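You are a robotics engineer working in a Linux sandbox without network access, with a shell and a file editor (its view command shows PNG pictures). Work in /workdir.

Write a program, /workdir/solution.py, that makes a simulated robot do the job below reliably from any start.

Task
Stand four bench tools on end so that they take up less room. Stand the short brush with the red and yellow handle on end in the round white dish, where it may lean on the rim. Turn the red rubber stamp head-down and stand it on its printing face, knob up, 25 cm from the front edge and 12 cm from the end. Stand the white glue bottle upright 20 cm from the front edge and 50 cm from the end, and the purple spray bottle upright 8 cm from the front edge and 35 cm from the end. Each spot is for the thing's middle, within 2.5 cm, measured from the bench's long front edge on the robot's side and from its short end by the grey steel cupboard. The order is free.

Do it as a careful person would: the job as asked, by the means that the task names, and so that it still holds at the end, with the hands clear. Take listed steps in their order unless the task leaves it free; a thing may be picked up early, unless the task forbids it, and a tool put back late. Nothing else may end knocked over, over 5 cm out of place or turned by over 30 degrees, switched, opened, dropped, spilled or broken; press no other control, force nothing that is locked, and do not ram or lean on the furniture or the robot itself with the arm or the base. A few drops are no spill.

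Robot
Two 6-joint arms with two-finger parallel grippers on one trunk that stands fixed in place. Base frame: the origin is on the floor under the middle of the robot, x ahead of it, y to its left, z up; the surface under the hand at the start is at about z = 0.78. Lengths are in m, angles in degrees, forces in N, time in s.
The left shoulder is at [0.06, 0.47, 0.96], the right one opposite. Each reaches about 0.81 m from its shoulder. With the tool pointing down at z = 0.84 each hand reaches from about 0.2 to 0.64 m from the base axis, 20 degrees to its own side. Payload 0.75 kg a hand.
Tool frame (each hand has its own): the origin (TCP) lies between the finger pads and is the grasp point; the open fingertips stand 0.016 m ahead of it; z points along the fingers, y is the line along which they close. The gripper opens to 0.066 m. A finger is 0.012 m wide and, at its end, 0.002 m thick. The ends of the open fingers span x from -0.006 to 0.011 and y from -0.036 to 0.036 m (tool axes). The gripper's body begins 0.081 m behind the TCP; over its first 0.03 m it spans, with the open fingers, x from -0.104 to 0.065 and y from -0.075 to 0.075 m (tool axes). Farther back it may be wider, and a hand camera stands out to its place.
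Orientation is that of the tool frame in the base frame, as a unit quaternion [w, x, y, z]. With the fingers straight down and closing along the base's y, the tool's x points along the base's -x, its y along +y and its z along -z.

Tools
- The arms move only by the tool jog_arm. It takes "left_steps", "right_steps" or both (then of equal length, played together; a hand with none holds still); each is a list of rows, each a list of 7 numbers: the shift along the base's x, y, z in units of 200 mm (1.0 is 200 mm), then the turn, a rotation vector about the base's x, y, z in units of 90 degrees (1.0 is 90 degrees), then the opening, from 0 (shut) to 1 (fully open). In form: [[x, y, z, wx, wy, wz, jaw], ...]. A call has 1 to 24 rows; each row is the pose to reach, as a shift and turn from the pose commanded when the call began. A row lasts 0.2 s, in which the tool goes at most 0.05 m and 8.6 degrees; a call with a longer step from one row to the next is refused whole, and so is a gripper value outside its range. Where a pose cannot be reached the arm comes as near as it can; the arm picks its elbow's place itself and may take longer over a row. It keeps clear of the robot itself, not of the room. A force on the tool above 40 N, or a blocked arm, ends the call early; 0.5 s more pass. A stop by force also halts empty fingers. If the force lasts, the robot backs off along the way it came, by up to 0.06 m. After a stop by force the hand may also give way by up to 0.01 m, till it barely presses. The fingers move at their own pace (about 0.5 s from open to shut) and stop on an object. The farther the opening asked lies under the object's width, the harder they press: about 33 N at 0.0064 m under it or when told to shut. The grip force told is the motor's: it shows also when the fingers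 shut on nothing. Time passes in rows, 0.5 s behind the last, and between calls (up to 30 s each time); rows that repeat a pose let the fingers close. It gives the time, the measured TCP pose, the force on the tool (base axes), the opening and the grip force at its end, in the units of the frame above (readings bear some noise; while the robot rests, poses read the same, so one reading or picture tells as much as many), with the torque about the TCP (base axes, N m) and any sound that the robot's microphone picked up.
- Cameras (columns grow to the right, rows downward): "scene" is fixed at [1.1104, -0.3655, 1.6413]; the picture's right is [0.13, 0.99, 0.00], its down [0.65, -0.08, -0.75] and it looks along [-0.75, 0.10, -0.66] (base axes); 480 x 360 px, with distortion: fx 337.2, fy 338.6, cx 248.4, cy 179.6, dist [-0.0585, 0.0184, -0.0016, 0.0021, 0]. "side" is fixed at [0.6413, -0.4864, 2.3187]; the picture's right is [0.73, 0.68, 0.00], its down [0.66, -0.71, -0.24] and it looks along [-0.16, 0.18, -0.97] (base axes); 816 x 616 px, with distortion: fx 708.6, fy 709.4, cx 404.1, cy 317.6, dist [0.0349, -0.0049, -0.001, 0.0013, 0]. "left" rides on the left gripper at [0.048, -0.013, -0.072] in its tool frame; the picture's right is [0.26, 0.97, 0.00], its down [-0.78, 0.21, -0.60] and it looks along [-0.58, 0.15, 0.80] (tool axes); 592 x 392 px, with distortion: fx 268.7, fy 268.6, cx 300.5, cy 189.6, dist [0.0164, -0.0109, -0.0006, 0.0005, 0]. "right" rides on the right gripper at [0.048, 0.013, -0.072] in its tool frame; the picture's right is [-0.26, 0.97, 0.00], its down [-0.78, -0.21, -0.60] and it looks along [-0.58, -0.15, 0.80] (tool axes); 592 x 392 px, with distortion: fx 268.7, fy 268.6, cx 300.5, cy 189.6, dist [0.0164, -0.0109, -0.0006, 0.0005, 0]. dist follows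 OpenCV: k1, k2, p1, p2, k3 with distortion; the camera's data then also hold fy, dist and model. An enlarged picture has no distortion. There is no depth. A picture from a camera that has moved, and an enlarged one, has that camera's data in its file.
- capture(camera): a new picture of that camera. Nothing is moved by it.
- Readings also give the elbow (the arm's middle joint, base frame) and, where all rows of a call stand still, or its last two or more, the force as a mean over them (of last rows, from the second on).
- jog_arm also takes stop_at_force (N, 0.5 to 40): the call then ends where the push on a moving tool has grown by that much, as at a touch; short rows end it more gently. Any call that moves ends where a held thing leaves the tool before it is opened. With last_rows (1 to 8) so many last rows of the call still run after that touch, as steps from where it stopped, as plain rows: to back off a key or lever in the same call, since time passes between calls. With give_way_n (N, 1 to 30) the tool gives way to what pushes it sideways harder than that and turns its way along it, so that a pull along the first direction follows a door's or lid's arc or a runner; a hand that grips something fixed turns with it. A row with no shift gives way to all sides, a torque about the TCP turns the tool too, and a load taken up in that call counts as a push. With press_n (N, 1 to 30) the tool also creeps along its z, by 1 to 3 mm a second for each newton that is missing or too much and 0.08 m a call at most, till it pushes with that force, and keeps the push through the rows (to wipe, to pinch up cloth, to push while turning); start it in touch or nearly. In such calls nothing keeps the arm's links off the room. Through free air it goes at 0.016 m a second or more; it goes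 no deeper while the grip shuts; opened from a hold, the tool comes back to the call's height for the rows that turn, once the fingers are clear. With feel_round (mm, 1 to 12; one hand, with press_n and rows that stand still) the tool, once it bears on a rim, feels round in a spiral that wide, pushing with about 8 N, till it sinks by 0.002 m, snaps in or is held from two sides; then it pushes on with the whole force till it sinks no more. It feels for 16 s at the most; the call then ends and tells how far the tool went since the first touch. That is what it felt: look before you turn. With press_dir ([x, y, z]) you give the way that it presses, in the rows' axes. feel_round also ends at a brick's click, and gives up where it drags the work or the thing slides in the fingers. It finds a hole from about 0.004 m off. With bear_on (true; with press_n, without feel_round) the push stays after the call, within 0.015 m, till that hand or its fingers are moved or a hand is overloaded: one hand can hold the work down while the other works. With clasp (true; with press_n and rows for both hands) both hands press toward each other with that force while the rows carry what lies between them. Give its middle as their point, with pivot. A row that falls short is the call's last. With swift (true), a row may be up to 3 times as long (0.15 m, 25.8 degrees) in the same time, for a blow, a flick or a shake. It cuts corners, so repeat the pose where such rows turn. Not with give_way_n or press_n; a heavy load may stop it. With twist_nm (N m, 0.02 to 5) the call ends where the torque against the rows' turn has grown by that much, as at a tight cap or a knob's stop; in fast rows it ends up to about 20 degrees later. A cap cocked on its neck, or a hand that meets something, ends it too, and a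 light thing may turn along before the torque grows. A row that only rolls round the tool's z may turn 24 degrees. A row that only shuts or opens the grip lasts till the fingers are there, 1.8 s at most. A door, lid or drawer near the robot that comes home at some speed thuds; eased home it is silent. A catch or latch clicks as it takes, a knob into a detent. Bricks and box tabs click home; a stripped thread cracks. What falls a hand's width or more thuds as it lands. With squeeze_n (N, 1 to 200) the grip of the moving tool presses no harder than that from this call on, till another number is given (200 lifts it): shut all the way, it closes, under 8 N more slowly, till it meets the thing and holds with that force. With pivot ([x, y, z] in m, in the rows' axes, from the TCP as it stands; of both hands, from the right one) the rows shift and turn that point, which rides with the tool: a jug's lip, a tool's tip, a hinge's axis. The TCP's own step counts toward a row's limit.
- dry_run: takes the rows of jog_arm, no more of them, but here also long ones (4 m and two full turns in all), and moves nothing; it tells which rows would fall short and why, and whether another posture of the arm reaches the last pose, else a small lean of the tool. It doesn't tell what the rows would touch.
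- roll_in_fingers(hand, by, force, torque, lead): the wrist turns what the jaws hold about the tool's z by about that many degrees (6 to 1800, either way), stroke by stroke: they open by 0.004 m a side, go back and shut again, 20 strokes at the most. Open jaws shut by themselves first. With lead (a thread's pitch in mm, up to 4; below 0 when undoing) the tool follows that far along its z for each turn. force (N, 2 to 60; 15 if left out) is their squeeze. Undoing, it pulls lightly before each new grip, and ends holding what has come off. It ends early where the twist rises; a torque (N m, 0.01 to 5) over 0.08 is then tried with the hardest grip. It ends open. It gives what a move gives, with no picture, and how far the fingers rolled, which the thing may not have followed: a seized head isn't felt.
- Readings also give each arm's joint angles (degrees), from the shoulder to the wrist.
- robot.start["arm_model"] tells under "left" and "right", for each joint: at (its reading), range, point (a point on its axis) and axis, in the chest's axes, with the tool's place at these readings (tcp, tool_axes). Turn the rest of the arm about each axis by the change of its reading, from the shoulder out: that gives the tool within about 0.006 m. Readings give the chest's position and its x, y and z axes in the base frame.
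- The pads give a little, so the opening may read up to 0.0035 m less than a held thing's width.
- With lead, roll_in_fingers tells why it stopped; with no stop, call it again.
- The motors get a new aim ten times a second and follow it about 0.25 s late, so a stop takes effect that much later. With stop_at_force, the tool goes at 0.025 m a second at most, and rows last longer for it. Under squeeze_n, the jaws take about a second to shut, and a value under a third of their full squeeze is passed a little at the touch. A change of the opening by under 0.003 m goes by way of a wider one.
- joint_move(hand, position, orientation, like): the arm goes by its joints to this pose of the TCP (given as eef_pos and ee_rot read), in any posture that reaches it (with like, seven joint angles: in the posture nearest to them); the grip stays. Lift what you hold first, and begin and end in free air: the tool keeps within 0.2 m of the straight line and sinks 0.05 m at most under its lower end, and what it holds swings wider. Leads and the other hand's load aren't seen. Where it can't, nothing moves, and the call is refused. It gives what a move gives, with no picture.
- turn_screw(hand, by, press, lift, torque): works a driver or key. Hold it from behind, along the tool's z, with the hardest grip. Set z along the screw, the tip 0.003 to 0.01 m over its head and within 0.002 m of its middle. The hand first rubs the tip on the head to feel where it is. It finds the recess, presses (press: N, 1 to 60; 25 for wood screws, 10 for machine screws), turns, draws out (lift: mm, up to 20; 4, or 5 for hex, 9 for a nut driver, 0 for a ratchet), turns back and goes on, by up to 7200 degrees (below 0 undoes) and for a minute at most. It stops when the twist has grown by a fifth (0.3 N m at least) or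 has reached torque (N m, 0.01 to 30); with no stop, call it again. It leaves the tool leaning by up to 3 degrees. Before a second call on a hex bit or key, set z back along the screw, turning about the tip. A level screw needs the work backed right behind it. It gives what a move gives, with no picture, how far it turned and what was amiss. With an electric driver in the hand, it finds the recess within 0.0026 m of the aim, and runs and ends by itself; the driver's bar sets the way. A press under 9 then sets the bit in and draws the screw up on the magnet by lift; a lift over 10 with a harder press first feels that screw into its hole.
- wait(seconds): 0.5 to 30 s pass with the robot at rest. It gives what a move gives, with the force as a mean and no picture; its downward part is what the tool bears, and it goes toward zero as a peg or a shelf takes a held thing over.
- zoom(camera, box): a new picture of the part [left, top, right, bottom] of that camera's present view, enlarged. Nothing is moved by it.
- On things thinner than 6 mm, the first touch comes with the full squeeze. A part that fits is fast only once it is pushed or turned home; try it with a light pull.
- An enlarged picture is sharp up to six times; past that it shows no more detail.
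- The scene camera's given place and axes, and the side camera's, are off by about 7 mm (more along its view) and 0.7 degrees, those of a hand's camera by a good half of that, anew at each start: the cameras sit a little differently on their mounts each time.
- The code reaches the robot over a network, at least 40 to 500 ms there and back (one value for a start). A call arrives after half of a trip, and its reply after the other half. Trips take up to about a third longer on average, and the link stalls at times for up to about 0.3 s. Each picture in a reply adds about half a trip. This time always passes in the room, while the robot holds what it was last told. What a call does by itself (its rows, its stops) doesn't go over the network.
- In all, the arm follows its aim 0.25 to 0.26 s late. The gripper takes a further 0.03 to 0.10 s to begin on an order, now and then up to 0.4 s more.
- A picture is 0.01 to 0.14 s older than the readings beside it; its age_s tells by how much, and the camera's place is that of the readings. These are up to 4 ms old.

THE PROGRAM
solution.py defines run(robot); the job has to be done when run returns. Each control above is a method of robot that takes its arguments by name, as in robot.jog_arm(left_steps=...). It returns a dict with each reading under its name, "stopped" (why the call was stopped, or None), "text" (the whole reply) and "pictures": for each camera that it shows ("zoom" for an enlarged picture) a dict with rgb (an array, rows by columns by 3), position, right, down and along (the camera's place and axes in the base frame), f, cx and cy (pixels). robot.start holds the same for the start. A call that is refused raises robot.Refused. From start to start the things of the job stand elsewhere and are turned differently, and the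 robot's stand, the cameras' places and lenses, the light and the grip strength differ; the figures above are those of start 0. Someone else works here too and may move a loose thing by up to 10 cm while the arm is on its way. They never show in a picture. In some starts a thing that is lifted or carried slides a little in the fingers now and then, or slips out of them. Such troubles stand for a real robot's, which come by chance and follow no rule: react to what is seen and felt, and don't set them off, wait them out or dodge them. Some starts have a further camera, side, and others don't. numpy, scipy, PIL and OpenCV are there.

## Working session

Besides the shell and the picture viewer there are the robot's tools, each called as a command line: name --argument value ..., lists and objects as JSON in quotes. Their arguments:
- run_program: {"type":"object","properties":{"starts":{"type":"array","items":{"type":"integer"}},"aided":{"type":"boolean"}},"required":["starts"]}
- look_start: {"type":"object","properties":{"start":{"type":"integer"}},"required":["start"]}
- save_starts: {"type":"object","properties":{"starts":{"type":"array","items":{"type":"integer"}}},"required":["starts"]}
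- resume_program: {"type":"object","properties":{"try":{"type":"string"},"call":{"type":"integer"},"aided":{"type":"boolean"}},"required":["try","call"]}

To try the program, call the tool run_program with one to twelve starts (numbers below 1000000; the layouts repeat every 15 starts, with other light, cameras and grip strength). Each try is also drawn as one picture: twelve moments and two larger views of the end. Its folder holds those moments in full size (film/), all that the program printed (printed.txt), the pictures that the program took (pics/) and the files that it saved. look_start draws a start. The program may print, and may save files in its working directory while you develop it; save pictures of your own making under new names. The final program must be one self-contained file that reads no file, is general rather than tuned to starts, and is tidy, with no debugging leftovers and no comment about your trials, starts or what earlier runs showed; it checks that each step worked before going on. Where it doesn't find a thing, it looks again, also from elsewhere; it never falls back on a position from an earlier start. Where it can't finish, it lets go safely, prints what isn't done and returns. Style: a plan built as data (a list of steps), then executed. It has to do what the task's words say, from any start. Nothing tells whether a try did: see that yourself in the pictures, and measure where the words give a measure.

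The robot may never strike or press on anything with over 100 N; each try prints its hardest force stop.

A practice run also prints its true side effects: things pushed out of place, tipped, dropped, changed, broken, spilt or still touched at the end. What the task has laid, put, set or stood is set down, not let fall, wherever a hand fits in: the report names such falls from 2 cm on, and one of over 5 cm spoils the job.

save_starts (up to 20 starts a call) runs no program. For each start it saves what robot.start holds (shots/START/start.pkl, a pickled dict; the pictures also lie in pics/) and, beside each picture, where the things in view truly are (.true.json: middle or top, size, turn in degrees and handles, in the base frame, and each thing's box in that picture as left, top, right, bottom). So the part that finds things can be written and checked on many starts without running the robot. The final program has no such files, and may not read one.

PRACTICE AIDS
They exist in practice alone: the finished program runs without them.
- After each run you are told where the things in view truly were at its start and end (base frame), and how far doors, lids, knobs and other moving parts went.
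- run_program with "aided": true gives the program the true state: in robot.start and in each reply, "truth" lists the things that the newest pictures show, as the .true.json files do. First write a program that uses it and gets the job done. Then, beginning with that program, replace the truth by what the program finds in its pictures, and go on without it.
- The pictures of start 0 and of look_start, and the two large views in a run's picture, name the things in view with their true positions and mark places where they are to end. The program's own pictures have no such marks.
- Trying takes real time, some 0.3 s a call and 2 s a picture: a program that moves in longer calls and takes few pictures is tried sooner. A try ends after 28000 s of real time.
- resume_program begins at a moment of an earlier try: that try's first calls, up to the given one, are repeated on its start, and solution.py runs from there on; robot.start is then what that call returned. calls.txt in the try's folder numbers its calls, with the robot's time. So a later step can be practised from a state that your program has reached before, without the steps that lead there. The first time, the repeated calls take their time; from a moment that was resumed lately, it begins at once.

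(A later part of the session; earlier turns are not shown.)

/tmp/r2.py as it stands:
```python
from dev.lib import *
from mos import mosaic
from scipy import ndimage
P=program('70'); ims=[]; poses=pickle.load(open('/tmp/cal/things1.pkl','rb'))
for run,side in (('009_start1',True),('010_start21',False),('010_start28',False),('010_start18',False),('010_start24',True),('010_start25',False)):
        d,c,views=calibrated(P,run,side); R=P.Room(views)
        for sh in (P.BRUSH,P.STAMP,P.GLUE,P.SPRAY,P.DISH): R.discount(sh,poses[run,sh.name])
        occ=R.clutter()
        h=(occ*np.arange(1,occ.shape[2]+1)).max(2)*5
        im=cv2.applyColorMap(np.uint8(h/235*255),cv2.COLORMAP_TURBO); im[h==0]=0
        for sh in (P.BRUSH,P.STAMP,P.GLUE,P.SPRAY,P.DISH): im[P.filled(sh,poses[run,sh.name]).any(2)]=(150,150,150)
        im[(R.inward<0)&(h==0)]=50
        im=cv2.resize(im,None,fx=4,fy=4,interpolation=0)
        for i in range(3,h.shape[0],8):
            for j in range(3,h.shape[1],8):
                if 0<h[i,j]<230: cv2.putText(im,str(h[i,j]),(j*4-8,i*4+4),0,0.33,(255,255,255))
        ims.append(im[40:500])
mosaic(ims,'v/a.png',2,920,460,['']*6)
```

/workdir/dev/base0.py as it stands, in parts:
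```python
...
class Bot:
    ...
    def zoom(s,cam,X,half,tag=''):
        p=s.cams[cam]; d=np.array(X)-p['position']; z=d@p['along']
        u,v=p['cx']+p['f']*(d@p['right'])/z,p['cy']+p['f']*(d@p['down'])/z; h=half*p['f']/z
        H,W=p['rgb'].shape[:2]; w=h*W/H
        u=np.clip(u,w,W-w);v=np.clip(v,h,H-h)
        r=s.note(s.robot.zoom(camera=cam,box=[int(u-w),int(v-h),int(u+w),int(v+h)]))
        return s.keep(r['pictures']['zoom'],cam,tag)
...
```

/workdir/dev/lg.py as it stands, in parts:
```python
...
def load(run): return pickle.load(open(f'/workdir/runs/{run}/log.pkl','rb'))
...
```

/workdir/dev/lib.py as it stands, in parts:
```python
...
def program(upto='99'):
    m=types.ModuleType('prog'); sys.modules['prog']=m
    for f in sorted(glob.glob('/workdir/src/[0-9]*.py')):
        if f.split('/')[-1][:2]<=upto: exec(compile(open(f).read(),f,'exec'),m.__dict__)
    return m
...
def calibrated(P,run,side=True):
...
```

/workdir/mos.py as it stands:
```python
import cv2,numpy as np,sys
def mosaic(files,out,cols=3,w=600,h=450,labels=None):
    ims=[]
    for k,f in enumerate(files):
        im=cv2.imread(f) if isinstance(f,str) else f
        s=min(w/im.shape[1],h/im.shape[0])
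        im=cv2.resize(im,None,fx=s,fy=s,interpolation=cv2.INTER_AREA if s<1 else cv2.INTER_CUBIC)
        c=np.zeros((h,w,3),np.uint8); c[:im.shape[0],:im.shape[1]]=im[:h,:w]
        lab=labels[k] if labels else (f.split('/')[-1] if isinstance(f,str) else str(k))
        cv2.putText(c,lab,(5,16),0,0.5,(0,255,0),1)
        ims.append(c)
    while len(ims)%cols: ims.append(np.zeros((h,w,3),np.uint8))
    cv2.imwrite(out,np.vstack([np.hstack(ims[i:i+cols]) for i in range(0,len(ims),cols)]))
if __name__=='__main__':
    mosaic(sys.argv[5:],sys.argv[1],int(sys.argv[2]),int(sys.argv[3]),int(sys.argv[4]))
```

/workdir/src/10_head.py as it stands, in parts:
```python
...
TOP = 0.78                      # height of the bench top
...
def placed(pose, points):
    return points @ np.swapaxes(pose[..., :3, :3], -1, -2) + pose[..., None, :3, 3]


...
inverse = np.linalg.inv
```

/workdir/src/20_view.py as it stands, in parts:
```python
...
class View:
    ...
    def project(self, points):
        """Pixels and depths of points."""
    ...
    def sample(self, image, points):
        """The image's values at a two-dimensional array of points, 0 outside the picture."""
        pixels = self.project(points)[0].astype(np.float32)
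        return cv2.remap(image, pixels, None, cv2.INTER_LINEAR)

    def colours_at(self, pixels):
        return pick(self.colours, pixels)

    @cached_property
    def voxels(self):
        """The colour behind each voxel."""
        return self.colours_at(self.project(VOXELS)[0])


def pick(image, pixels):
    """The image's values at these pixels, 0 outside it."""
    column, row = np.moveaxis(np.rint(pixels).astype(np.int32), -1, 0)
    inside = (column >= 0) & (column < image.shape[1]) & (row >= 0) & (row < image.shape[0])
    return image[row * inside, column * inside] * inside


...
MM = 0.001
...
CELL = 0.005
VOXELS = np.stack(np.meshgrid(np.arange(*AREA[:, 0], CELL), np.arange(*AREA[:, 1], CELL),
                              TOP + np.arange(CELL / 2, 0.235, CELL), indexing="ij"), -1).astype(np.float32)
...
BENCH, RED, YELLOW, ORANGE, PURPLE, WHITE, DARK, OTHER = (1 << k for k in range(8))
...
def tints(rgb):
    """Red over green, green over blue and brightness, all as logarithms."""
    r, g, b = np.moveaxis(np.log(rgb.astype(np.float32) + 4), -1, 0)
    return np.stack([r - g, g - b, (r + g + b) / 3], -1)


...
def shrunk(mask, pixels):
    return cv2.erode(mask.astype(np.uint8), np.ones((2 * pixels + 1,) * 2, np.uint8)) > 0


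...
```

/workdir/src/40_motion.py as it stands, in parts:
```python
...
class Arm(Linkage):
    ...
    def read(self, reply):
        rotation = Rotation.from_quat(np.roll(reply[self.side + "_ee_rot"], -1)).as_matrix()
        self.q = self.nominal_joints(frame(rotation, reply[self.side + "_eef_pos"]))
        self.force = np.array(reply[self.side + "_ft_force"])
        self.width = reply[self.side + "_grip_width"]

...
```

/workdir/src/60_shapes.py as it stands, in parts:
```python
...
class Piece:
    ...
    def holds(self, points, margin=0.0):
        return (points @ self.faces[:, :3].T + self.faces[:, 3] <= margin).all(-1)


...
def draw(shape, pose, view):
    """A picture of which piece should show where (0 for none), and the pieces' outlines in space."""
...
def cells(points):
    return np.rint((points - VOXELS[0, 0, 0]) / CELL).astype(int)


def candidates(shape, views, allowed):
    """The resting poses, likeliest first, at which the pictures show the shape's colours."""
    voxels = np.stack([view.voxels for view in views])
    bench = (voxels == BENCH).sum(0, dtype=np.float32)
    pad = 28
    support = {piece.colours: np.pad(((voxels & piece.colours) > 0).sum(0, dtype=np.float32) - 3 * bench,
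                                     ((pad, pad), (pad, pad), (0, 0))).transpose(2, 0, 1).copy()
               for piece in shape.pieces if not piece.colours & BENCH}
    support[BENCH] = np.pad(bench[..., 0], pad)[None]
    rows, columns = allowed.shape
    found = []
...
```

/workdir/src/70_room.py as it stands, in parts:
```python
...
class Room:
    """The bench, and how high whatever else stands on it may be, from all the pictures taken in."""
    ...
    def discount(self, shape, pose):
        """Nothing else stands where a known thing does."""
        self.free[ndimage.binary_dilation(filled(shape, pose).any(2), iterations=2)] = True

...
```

View /workdir/v/a.png

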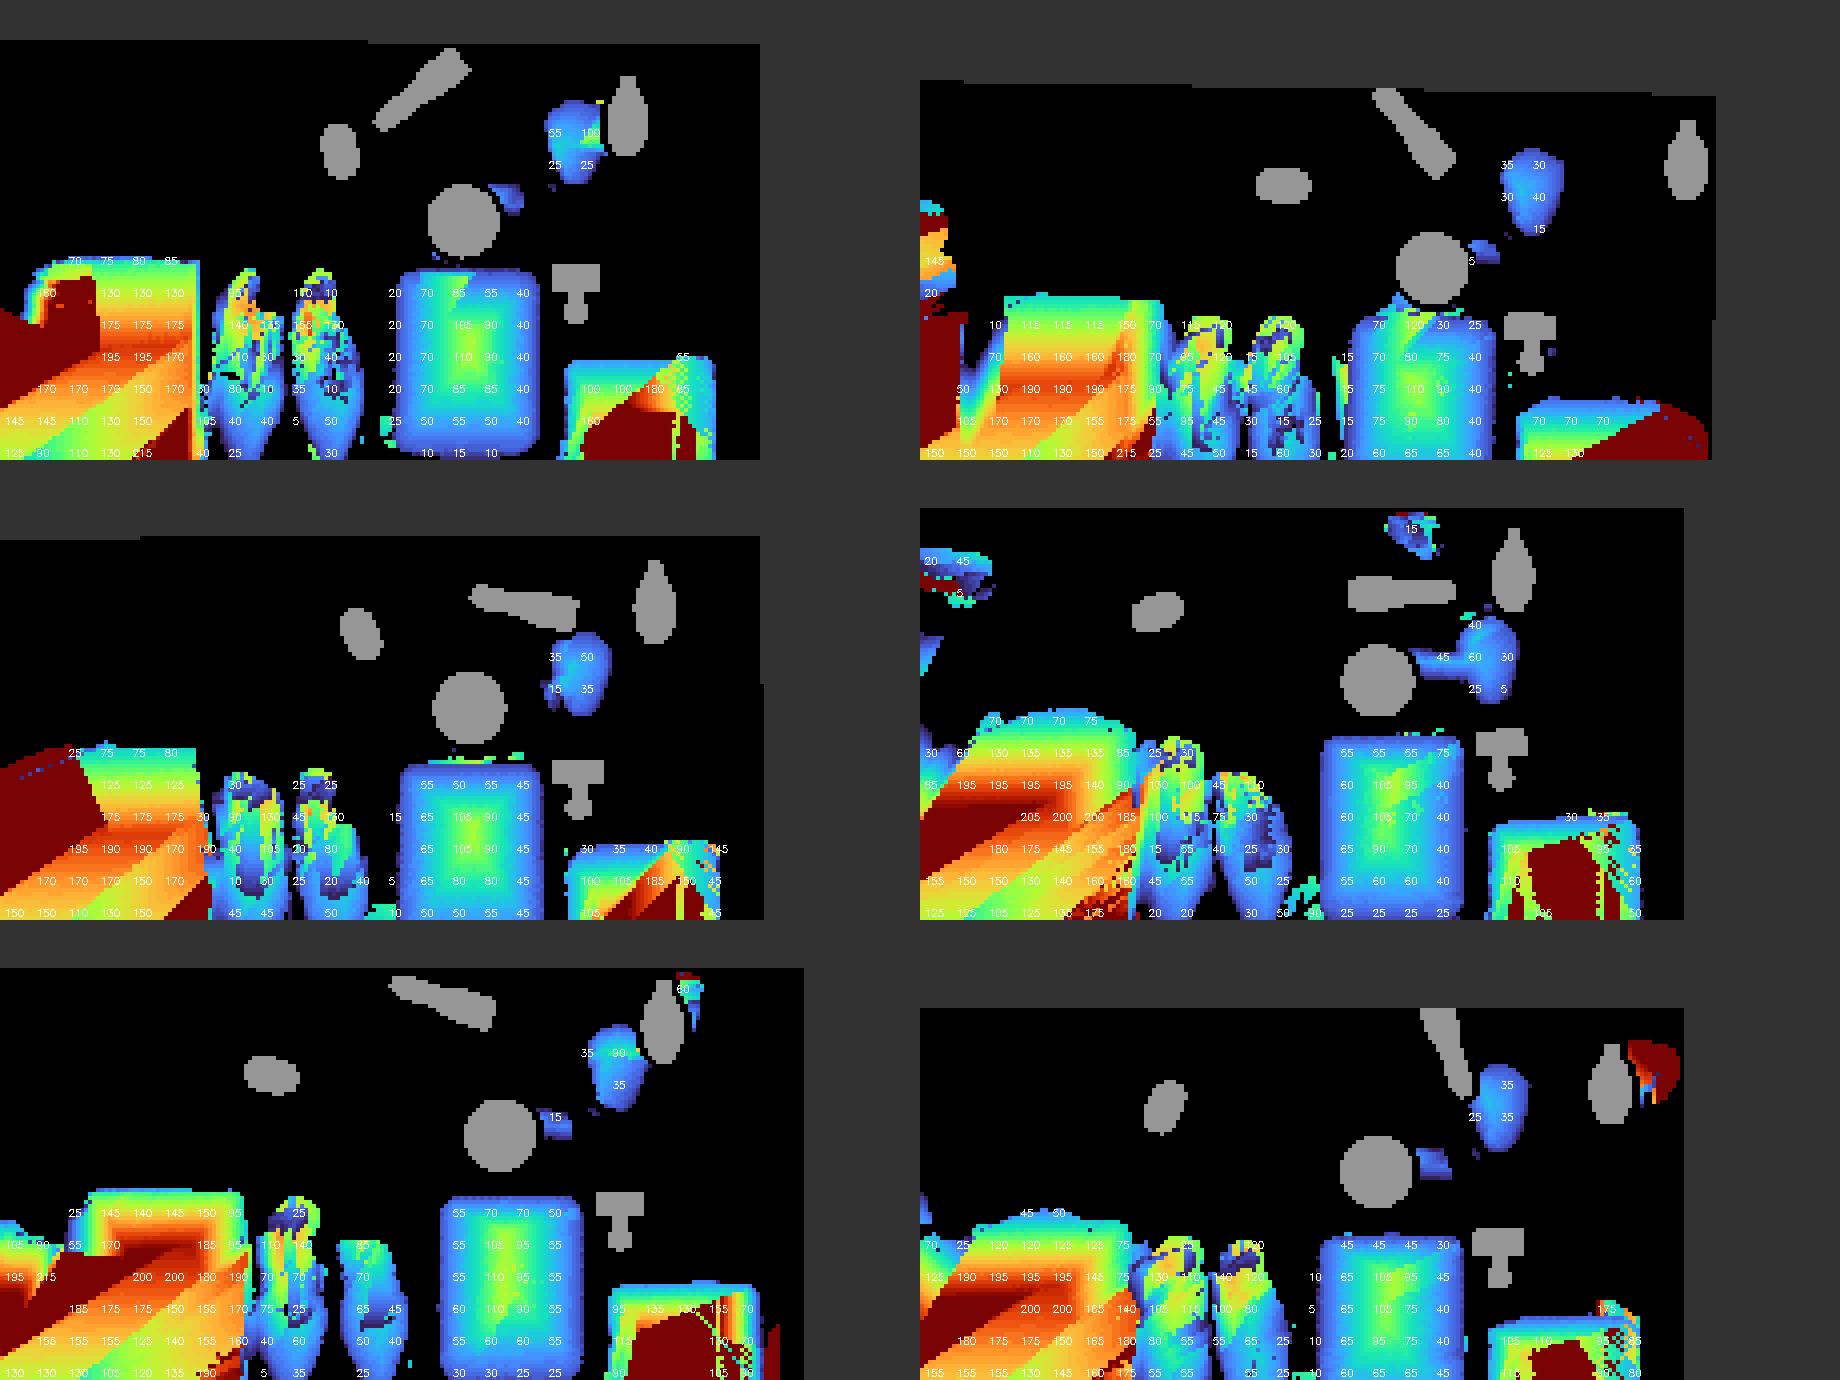

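```bash
cd /workdir; cat > /tmp/r3.py <<'E'
from dev.lib import *
from scipy import ndimage
P=program('70'); poses=pickle.load(open('/tmp/cal/things1.pkl','rb'))
for run in RUNS[int(sys.argv[1])::2]:
  for side in (True,False):
    d,c,views=calibrated(P,run,side); R=P.Room(views)
    for sh in (P.BRUSH,P.STAMP,P.GLUE,P.SPRAY,P.DISH): R.discount(sh,poses[run,sh.name])
    taken=~R.free&(R.inward>0)[...,None]
    feet=ndimage.binary_opening(taken[...,:3].any(2)&(R.inward>0.025),np.ones((2,2)))
    lab,n=ndimage.label(feet); fl=np.stack([v.voxels[...,0] for v in views])
    b=(fl==P.BENCH).sum(0); a=(fl>0).sum(0); line=''
    for k in range(1,n+1):
        m=lab==k; p=P.VOXELS[:,:,0][m].mean(0)
        if p[0]<0.6 and abs(p[1]+0.0)<0.42: line+=' (%.2f %.2f n%d %.2f)'%(p[0],p[1],m.sum(),b[m].sum()/max(a[m].sum(),1))
    print(run[4:],int(side),line,flush=True)
E
export OMP_NUM_THREADS=1 OPENBLAS_NUM_THREADS=1; python3 /tmp/r3.py 0 > /tmp/a0 & python3 /tmp/r3.py 1 > /tmp/a1; wait; cat /tmp/a0 /tmp/a1 | cut -c1-260
```

```text
start0 1  (0.23 -0.23 n8 0.90) (0.24 0.06 n67 0.84) (0.23 0.15 n4 0.83) (0.32 0.12 n252 0.09) (0.40 0.05 n124 0.93)
start0 0  (0.23 -0.23 n8 0.88) (0.24 0.06 n66 0.81) (0.23 0.15 n4 0.79) (0.32 0.12 n256 0.09) (0.28 -0.35 n4 0.42) (0.40 0.05 n126 0.93)
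start2 1  (0.23 0.07 n12 0.72) (0.24 -0.01 n4 0.69) (0.24 0.02 n18 0.65) (0.26 0.06 n9 0.71) (0.39 0.12 n269 0.17)
start2 0  (0.23 0.07 n12 0.70) (0.24 -0.22 n10 0.88) (0.24 0.01 n26 0.63) (0.26 0.05 n11 0.71) (0.39 0.12 n280 0.18) (0.57 -0.24 n4 0.62) (0.59 -0.24 n4 0.72)
start19 1  (0.23 -0.23 n4 0.90) (0.23 -0.01 n8 0.77) (0.23 0.15 n4 0.92) (0.33 0.12 n248 0.09) (0.40 0.06 n114 0.94)
start19 0  (0.23 -0.23 n6 0.88) (0.23 -0.01 n8 0.75) (0.23 0.15 n4 0.90) (0.33 0.12 n254 0.11) (0.32 -0.35 n10 0.32) (0.40 0.06 n118 0.95)
start21 1  (0.31 -0.41 n129 0.92) (0.29 0.06 n16 0.93) (0.30 0.11 n50 0.93) (0.29 0.20 n6 0.92) (0.39 0.16 n250 0.10) (0.46 0.11 n74 0.82)
start21 0  (0.31 -0.41 n132 0.91) (0.29 0.05 n17 0.91) (0.30 0.11 n51 0.92) (0.29 0.20 n8 0.90) (0.38 0.16 n255 0.11) (0.46 0.11 n79 0.83) (0.59 0.19 n4 0.30)
start23 1  (0.24 0.01 n23 0.69) (0.24 0.32 n10 0.00) (0.33 0.12 n250 0.11) (0.40 0.05 n137 0.95)
start23 0  (0.24 0.01 n24 0.66) (0.24 0.32 n10 0.00) (0.33 0.12 n255 0.12) (0.40 0.05 n139 0.95)
start25 1  (0.29 -0.00 n4 0.73) (0.29 0.15 n4 0.89) (0.34 0.31 n43 0.12) (0.38 0.12 n232 0.09) (0.45 0.06 n107 0.88)
start25 0  (0.29 -0.22 n4 0.72) (0.29 0.00 n12 0.66) (0.29 0.15 n4 0.88) (0.34 0.31 n47 0.16) (0.38 0.12 n239 0.10) (0.45 0.06 n112 0.85)
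start27 1  (0.29 0.05 n100 0.87) (0.37 0.12 n244 0.11) (0.45 0.07 n70 0.86)
start27 0  (0.29 0.05 n100 0.85) (0.37 0.12 n252 0.12) (0.38 -0.39 n10 0.17) (0.45 0.07 n70 0.84)
start29 1  (0.23 -0.23 n6 0.96) (0.24 0.00 n14 0.73) (0.25 0.06 n43 0.78) (0.28 0.31 n57 0.13) (0.33 0.12 n255 0.11) (0.37 -0.23 n4 0.60) (0.40 0.06 n108 0.84)
start29 0  (0.23 -0.23 n6 1.00) (0.24 0.01 n12 0.70) (0.25 0.06 n42 0.76) (0.28 0.31 n57 0.14) (0.33 0.12 n255 0.10) (0.37 -0.23 n4 0.56) (0.40 0.06 n110 0.83)
start1 1  (0.23 -0.23 n10 0.90) (0.24 0.06 n52 0.84) (0.32 0.12 n240 0.09) (0.40 0.06 n108 0.86) (0.58 -0.25 n4 0.78)
start1 0  (0.23 -0.23 n10 0.89) (0.24 0.06 n50 0.82) (0.32 0.12 n240 0.09) (0.40 0.06 n108 0.86)
start18 1  (0.24 -0.23 n4 0.88) (0.24 0.01 n38 0.65) (0.24 0.07 n27 0.83) (0.26 0.05 n11 0.76) (0.32 -0.15 n29 0.92) (0.40 0.09 n332 0.24)
start18 0  (0.24 -0.22 n10 0.84) (0.24 0.01 n39 0.62) (0.24 0.07 n27 0.80) (0.26 0.05 n11 0.73) (0.32 -0.15 n31 0.91) (0.33 0.11 n4 0.71) (0.40 0.09 n336 0.25)
start20 1  (0.32 0.12 n248 0.12) (0.27 0.32 n4 0.06) (0.35 -0.21 n4 0.52) (0.39 0.08 n60 0.87)
start20 0  (0.25 0.31 n23 0.05) (0.32 0.12 n256 0.13) (0.39 0.08 n60 0.85)
start22 1  (0.23 -0.23 n8 0.74) (0.25 0.07 n35 0.88) (0.27 0.32 n19 0.07) (0.33 0.12 n249 0.10) (0.32 0.32 n4 0.24) (0.40 0.06 n116 0.87)
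start22 0  (0.25 0.07 n37 0.87) (0.27 0.32 n19 0.08) (0.33 0.12 n252 0.11) (0.32 0.32 n4 0.24) (0.40 0.06 n115 0.86) (0.39 -0.29 n4 0.43)
start24 1  (0.27 -0.41 n133 0.85) (0.25 0.11 n43 0.92) (0.24 0.25 n4 0.14) (0.26 0.27 n13 0.12) (0.33 0.17 n239 0.11) (0.40 0.11 n108 0.86) (0.52 -0.14 n15 0.73)
start24 0  (0.27 -0.41 n140 0.83) (0.25 0.11 n45 0.90) (0.24 0.25 n4 0.18) (0.26 0.27 n13 0.14) (0.33 0.17 n245 0.12) (0.40 0.11 n109 0.82) (0.52 -0.14 n15 0.74) (0.59 -0.19 n7 0.43)
start26 1  (0.31 -0.41 n134 0.82) (0.28 -0.18 n6 0.97) (0.28 0.12 n22 0.93) (0.37 0.17 n252 0.12) (0.45 0.12 n74 0.87)
start26 0  (0.31 -0.41 n159 0.78) (0.28 -0.18 n4 0.97) (0.28 0.12 n22 0.92) (0.37 0.17 n257 0.13) (0.36 -0.30 n22 0.19) (0.45 0.12 n73 0.86)
start28 1  (0.28 0.06 n32 0.76) (0.42 0.11 n330 0.32)
start28 0  (0.28 0.06 n35 0.72) (0.42 0.11 n332 0.31)
```

```bash
cd /workdir; cat > src/70_room.py <<'E'


# --------------------------------------------------------------------------------------- room

STAND_FRONT, STAND_TOP = 0.175, 0.835   # the robot's own stand
CUPBOARD = 0.38                         # how far behind the bench's front edge the cupboard may begin
FAR = 0.1                               # gaps wider than this are of no interest


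def seen_through(view):
    """The voxels through which a picture shows nothing but the bench top, clean and plain."""
    off = tints(cv2.GaussianBlur(view.rgb, (0, 0), 1.5)) - view.tint.astype(np.float32)
    plain = (cv2.inRange(off, (-0.05, -0.045, -0.45), (0.12, 0.06, 0.3)) > 0) & (view.colours == BENCH)
    gaps = ndimage.label(~plain)[0]
    plain |= np.bincount(gaps.ravel())[gaps] < 60
    return pick(shrunk(plain, 2), view.voxel_pixels)


def filled(shape, pose):
    """The voxels that a thing takes up."""
    taken = np.zeros(VOXELS.shape[:3], bool)
    ends = cells(placed(pose, shape.corners))
    box = tuple(slice(max(low, 0), max(high + 1, 0)) for low, high in zip(ends.min(0), ends.max(0)))
    points = placed(inverse(pose), VOXELS[box])
    taken[box] = np.any([piece.holds(points, CELL / 3) for piece in shape.pieces], axis=0)
    return taken


def uncovered(view, things):
    """The pixels in which none of these things shows."""
    return shrunk(sum(draw(shape, pose, view)[0] for shape, pose in things.items()) + 0 * view.colours == 0, 4)


class Room:
    """The bench, and the space that whatever else stands on it may take up."""

    def __init__(self, bench, views, things):
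        self.bench = bench
        self.free = np.zeros(VOXELS.shape[:3], bool)
        self.votes = np.zeros(VOXELS.shape[:3], np.int8)    # for and against something being there
        for view in views:
            eye = view.pose[:3, 3].astype(np.float32)
            behind = eye + (VOXELS - eye) * (eye[2] - TOP) / np.maximum(eye[2] - VOXELS[..., 2:], MM)
            colours = pick(view.colours * uncovered(view, things), view.voxel_pixels) * (self.inward(behind) > 0.01)
            self.votes += (colours > BENCH).astype(np.int8) - (colours == BENCH)
            self.take_in(view)
        for shape, pose in things.items():
            self.free[ndimage.binary_dilation(filled(shape, pose).any(2), iterations=2)] = True

    def inward(self, points):
        """How far points lie within the bench's front edge and end."""
        offsets = points - self.bench[:3, 3]
        return np.minimum(offsets @ self.bench[:3, 0], -offsets @ self.bench[:3, 1])

    def take_in(self, view):
        self.free |= seen_through(view)

    def clutter(self):
        """The voxels that are taken, or may be, by what stands on the bench."""
        feet = ~self.free[..., :3].all(2) & (self.inward(VOXELS[:, :, 0]) > 0.025)
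        near = ndimage.distance_transform_edt(~ndimage.binary_opening(feet, np.ones((2, 2)))) * CELL < 0.022
        solid = ndimage.binary_opening(~self.free & (self.votes > 1), np.ones((2, 2, 1)))
        begun = np.logical_or.accumulate(solid & (VOXELS[..., 2] < TOP + 0.08), axis=2)
        ended = np.logical_or.accumulate(begun & (self.free | (self.votes < 0)), axis=2)
        return ~ended & (near & begun.any(2))[..., None]


class Space:
    """Tells how far points are from the clutter, the given things and the furniture."""

    def __init__(self, room, things):
        taken = room.clutter()
        for shape, pose in things.items():
            taken |= filled(shape, pose)
        self.bench = room.bench
        self.field = ndimage.distance_transform_edt(~taken) * CELL - CELL / 2

    def gaps(self, points):
        spots = (points - VOXELS[0, 0, 0]) / CELL
        inside = np.clip(spots, 0, np.array(self.field.shape) - 1)
        gaps = np.hypot(ndimage.map_coordinates(self.field, np.moveaxis(inside, -1, 0), order=1) + CELL / 2,
                        np.linalg.norm(spots - inside, axis=-1) * CELL) - CELL / 2
        on_bench = (points - self.bench[:3, 3]) @ self.bench[:3, :3]
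        stand = np.maximum(points[..., 0] - STAND_FRONT, points[..., 2] - STAND_TOP)
        cupboard = np.maximum(CUPBOARD - on_bench[..., 0], -on_bench[..., 1])
        return np.minimum.reduce([gaps, stand, cupboard])
E
python3 - <<'E'
s=open('src/20_view.py').read()
s=s.replace('''    @cached_property
    def voxels(self):
        """The colour behind each voxel."""
        return self.colours_at(self.project(VOXELS)[0])
''','''    @cached_property
    def voxel_pixels(self):
        return np.rint(self.project(VOXELS)[0]).astype(np.int16)
''')
open('src/20_view.py','w').write(s)
s=open('src/60_shapes.py').read()
s=s.replace("voxels = np.stack([view.voxels for view in views])","voxels = np.stack([view.colours_at(view.voxel_pixels) for view in views])")
open('src/60_shapes.py','w').write(s)
s=open('/tmp/r2.py').read()
s=s.replace("R=P.Room(views)\n        for sh in (P.BRUSH,P.STAMP,P.GLUE,P.SPRAY,P.DISH): R.discount(sh,poses[run,sh.name])","R=P.Room(c['B'],views,{sh:poses[run,sh.name] for sh in (P.BRUSH,P.STAMP,P.GLUE,P.SPRAY,P.DISH)})")
s=s.replace("R.inward<0","R.inward(P.VOXELS[:,:,0])<0").replace("2,920,460","2,800,400")
open('/tmp/r2.py','w').write(s)
E
time python3 /tmp/r2.py
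```

```text
real	0m26.702s
user	0m23.548s
sys	0m2.803s
```

View /workdir/v/a.png

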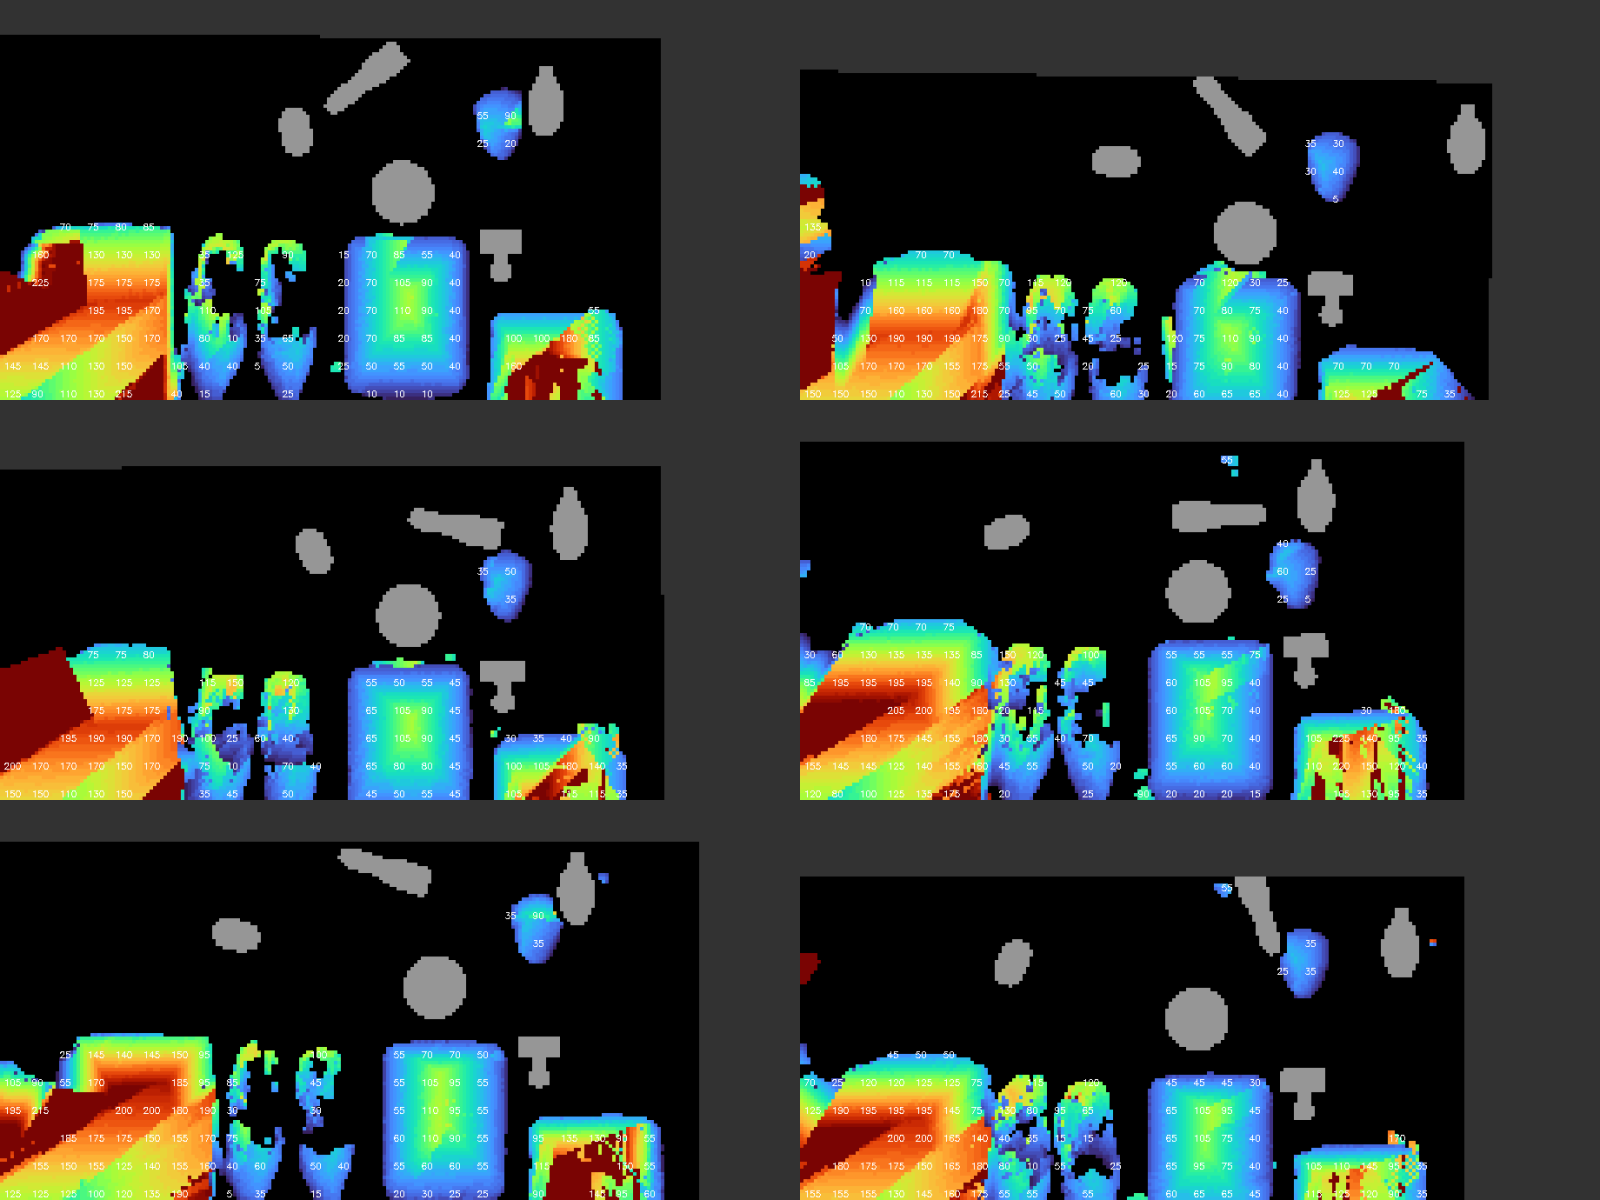

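```bash
cd /workdir; python3 - <<'E'
import pickle,glob,re,collections
C=collections.Counter()
for f in glob.glob('runs/*/rec.pkl'):
    d=pickle.load(open(f,'rb'))
    for n,kw,r in d['log']:
        if n=='jog_arm' and 'text' in r:
            lines=[l for l in r['text'].split('\n') if not re.match(r'(t:|left_|right_|chest|truth)',l)]
            C[re.sub(r'[-\d.]+','#',' | '.join(lines))[:400]]+=1
for k,v in C.most_common(12): print(v,k)
print([k for k in r])
d=pickle.load(open('runs/009_start0/rec.pkl','rb'))
for n,kw,r in d['log']:
    if n=='zoom': print(kw,{k:v for k,v in r['pictures']['zoom'].items() if k in('f','cx','cy')})
E
python3 -c "
import cv2,glob
for f in sorted(glob.glob('/workdir/runs/009_start0/pics/*zoom.png')): print(cv2.imread(f).shape)"; cat dev/e3.py
```

```text
384 right joints allow a turn about the tool's z of: [#, #]
380 left joints allow a turn about the tool's z of: [#, #]
['stopped', 'text', 't', 'left_eef_pos', 'left_ee_rot', 'left_ft_force', 'left_ft_torque', 'left_grip_width', 'left_finger_force', 'left_joint angles', 'left_elbow', 'right_eef_pos', 'right_ee_rot', 'right_ft_force', 'right_ft_torque', 'right_grip_width', 'right_finger_force', 'right_joint angles', 'right_elbow', "right joints allow a turn about the tool's z of", 'chest position', 'chest axes', 'truth', 'pictures']
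{'camera': 'scene', 'box': [194, 185, 318, 301]} {'f': 1033.9, 'cx': 216.8, 'cy': -16.6}
{'camera': 'scene', 'box': [268, 179, 406, 290]} {'f': 1073.0, 'cx': -45.9, 'cy': 1.8}
{'camera': 'scene', 'box': [337, 173, 480, 278]} {'f': 1089.4, 'cx': -286.9, 'cy': 26.7}
{'camera': 'side', 'box': [262, 225, 516, 472]} {'f': 1759.2, 'cx': 445.4, 'cy': 229.3}
{'camera': 'side', 'box': [350, 146, 593, 376]} {'f': 1891.0, 'cx': 228.9, 'cy': 456.1}
{'camera': 'side', 'box': [429, 68, 670, 289]} {'f': 1973.9, 'cx': 5.6, 'cy': 690.7}
(358, 480, 3)
(358, 480, 3)
(358, 480, 3)
(612, 816, 3)
(612, 816, 3)
(612, 816, 3)
def down(A,p,R,n=8):
    for k in range(n):
        A.line(A.p-Z*0.003,hold=1); trim(A,p,R,0)
def run(robot):
    b=Bot(robot); L,A=b.left,b.right; S=('scene',)
    for a in (L,A):
        q=a.q(); q[1]-=20; a.joints(q)
    L.joints(np.array([-20,-30,90,0,100,0.]))
    R=tool(90,40,0)
    A.joints(want(A,[0.29,-0.04,1.05],R)); A.line(*fk('right',want(A,[0.29,-0.04,0.89],R))); b.cap('right','hand')
    b.keep(robot.zoom(camera='right',box=[130,40,470,265])['pictures']['zoom'],'right','hz')
    A.line(A.p+Z*0.16)
    t=b.truth['glue bottle']; c=np.array(t['centre'])
    p=np.array([c[0],c[1],0.78+0.148]); R=tool(t['yaw'],0,0); p=p-R[:,0]*0.003
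    A.joints(want(A,p+Z*0.12,R)); A.line(*fk('right',want(A,p+Z*0.05,R))); trim(A,p+Z*0.05,R,2); b.cap('right','hand')
    slide(A,p,R); trim(A,p,R,1); b.cap('right','hand'); A.grip(0,5); trim(A,p,R,0,'shut'); see(b,c+Z*0.03,'glue bottle',0.12,S)
    slide(A,p+Z*0.03,R); trim(A,p+Z*0.03,R,1); see(b,c+Z*0.03,'glue bottle',0.12,S); b.cap('right','hand')
    R=tool(-45,0,0); p=np.array([0.4,-0.15,p[2]])
    A.line(*fk('right',want(A,p+Z*0.03,R))); trim(A,p+Z*0.012,R,2); see(b,p-Z*0.03,'glue bottle',0.12,S)
    down(A,p,R); A.grip(1,4); A.line(A.p+Z*0.1,step=0.02); see(b,p-Z*0.05,'glue bottle',0.12)
    R=tool(45,20,0); p=np.array([0.27,-0.28,0.88]); A.joints(want(A,p+Z*0.15,R)); A.line(*fk('right',want(A,p,R))); b.cap('right','hand')
    A.line(A.p+Z*0.2); A.joints(np.array([-20,-30,90,0,100,0.]))
    A=L
    t=b.truth['shoe cleaner spray']; c=np.array(t['centre'])
    p=np.array([c[0]+0.008,c[1],0.78+0.19]); R=tool(t['yaw'],0,0); p=p-R[:,0]*0.003
    A.joints(want(A,p+Z*0.13,R)); A.line(*fk(A.h,want(A,p+Z*0.07,R))); trim(A,p+Z*0.07,R,2); b.cap(A.h,'hand')
    slide(A,p,R); trim(A,p,R,1); b.cap(A.h,'hand'); A.grip(0,5); trim(A,p,R,0,'shut'); see(b,c+Z*0.03,'shoe cleaner spray',0.14,S)
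    slide(A,p+Z*0.05,R); trim(A,p+Z*0.05,R,0);trim(A,p+Z*0.05,R,1); see(b,c+Z*0.05,'shoe cleaner spray',0.14,S); b.cap(A.h,'hand')
    R=tool(-70,0,0); p=np.array([0.4,0.25,p[2]])
    A.line(*fk(A.h,want(A,p+Z*0.05,R))); trim(A,p+Z*0.012,R,2); see(b,p-Z*0.06,'shoe cleaner spray',0.14,S)
    down(A,p,R,10); A.grip(1,4); A.line(A.p+Z*0.1,step=0.02); see(b,p-Z*0.08,'shoe cleaner spray',0.14)
    b.save()
```

```bash
cd /workdir; grep -rh -i "short" runs/*/calls.txt runs/*/printed.txt | cut -c1-400 | head; head -c 900 runs/008_start0/calls.txt; ls runs/008_start0; cat dev/base1.py | head -30
```

```text
<class 'list'> [{'name': 'suede brush', 'centre': [0.285, -0.028, 0.79], 'size': [0.132, 0.04, 0.02], 'yaw': 98.0, 'tilt': 0, 'foot_top_z': [0.78, 0.8]}, {'name': 'dip dish', 'top': [0.413, -0.041, 0.788], 'size': [0.058, 0.058], 'yaw': -18.0}, {'name': 'shoe cleaner spray', 'centre': [0.298, 0.197, 0.892], 'size': [0.099, 0.052, 0.225], 'yaw': 0.0, 'tilt': 0, 'foot_top_z': [0.78, 1.005]}, {'name'
1 1.4 s jog_arm
2 2.8 s jog_arm
3 5.7 s jog_arm
4 9.1 s jog_arm
5 10.8 s jog_arm
6 10.9 s capture
7 11.1 s zoom
8 12.8 s jog_arm
9 16.8 s jog_arm
10 17.8 s jog_arm
11 18.8 s jog_arm
12 19.8 s jog_arm
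13 20.0 s capture
14 21.9 s jog_arm
15 22.9 s jog_arm
16 23.0 s capture
17 24.9 s jog_arm
18 25.1 s zoom
19 26.8 s jog_arm
20 27.8 s jog_arm
21 27.9 s zoom
22 28.1 s capture
23 29.9 s jog_arm
24 30.9 s jog_arm
25 31.9 s jog_arm
26 32.0 s zoom
27 33.1 s jog_arm
28 34.2 s jog_arm
29 35.2 s jog_arm
30 36.2 s jog_arm
31 37.3 s jog_arm
32 38.3 s jog_arm
33 39.3 s jog_arm
34 40.4 s jog_arm
35 42.0 s jog_arm
36 43.8 s jog_arm
37 44.0 s zoom
38 44.2 s zoom
39 47.3 s jog_arm
40 48.7 s jog_arm
41 48.9 s capture
42 50.8 s jog_arm
43 53.1 s jog_arm
44 55.9 s jog_arm
45 57.0 s jog_arm
46 58.0 s jog_arm
47 59.0 s jog_arm
48 59.2 s capture
49 61.5 s jog_arm
50 62.5 s jog_arm
51 62.6 s capture
52 64.6 s jogcalls.txt
film
film.png
log.pkl
pics
printed.txt
solution.py
OFF={'left':np.array([1.45,0.55,-0.3,-3.5,-0.47,-2.35]),'right':np.array([0.02,0.15,0.05,-1.58,1.9,-2.25])}
def qread(a):
    return min(ik(a.h,*a.read()) or [a.q()],key=lambda c:np.abs(c-a.q()).sum())
def qcmd(a):
    return min(ik(a.h,a.p,a.R),key=lambda c:np.abs(c-a.q()).sum())
def true(a): return fk(a.h,qread(a)+OFF[a.h])
def want(a,p,R,like=None):
    like=a.q() if like is None else like
    c=[q for q in ik(a.h,np.array(p,float),R) if q[4]>0]
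    return min(c,key=lambda c:np.abs(c-like).sum())-OFF[a.h]
def trim(a,p,R,n=3,tag=''):
    q=want(a,p,R)
    for k in range(n+1):
        e=q-qread(a); tp,tR=true(a)
        if k==n: print(' trim',tag,((tp-p)*1e3).round(1),np.degrees(rv(tR@R.T)).round(1),a.bot.last[a.h+'_ft_force'],a.bot.last[a.h+'_grip_width'])
        if k<n: a.line(*fk(a.h,qcmd(a)+e),hold=1)
def slide(a,p,R,step=0.01,**kw):
    """straight move keeping the present lead of command over reading"""
    lead=qcmd(a)-qread(a)
    return a.line(*fk(a.h,want(a,p,R)+lead),step=step,hold=1,**kw)
def dirv(y): return np.array([np.cos(np.radians(y)),np.sin(np.radians(y)),0])
Z=np.array([0,0,1.])
def see(b,X,name,half=0.1,cams=('scene','side')):
    b.truth.pop(name,None)
    for c in cams: b.zoom(c,X,half,name)
    t=b.truth.get(name); print('   TRUTH',t and [t[k] for k in ('centre','yaw','tilt','foot_top_z')])
```

```bash
cd /workdir; python3 - <<'E'
import pickle,glob,re,collections
C=collections.Counter()
def walk(o):
    if isinstance(o,dict):
        if 'text' in o and isinstance(o['text'],str):
            lines=[l for l in o['text'].split('\n') if not re.match(r'(t:|left|right|chest|truth)',l)]
            C[re.sub(r'[-\d.]+','#',' | '.join(lines))[:500]]+=1
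        for v in o.values(): walk(v)
    elif isinstance(o,(list,tuple)):
        for v in o: walk(v)
for f in glob.glob('runs/00[3-8]*/log.pkl'): walk(pickle.load(open(f,'rb')))
for k,v in C.most_common(12): print(v,k)
E
grep -n "text\|stopped" dev/base0.py
```

```text
4 
49:            if r['stopped']:
50:                print('STOP',r['stopped']); s.p,s.R=s.read(); return r
85:        s.log.append(dict(tag=tag,cam=cam,pic=pic,read={k:v for k,v in s.last.items() if k not in('pictures','text')},truth=dict(s.truth)))
```

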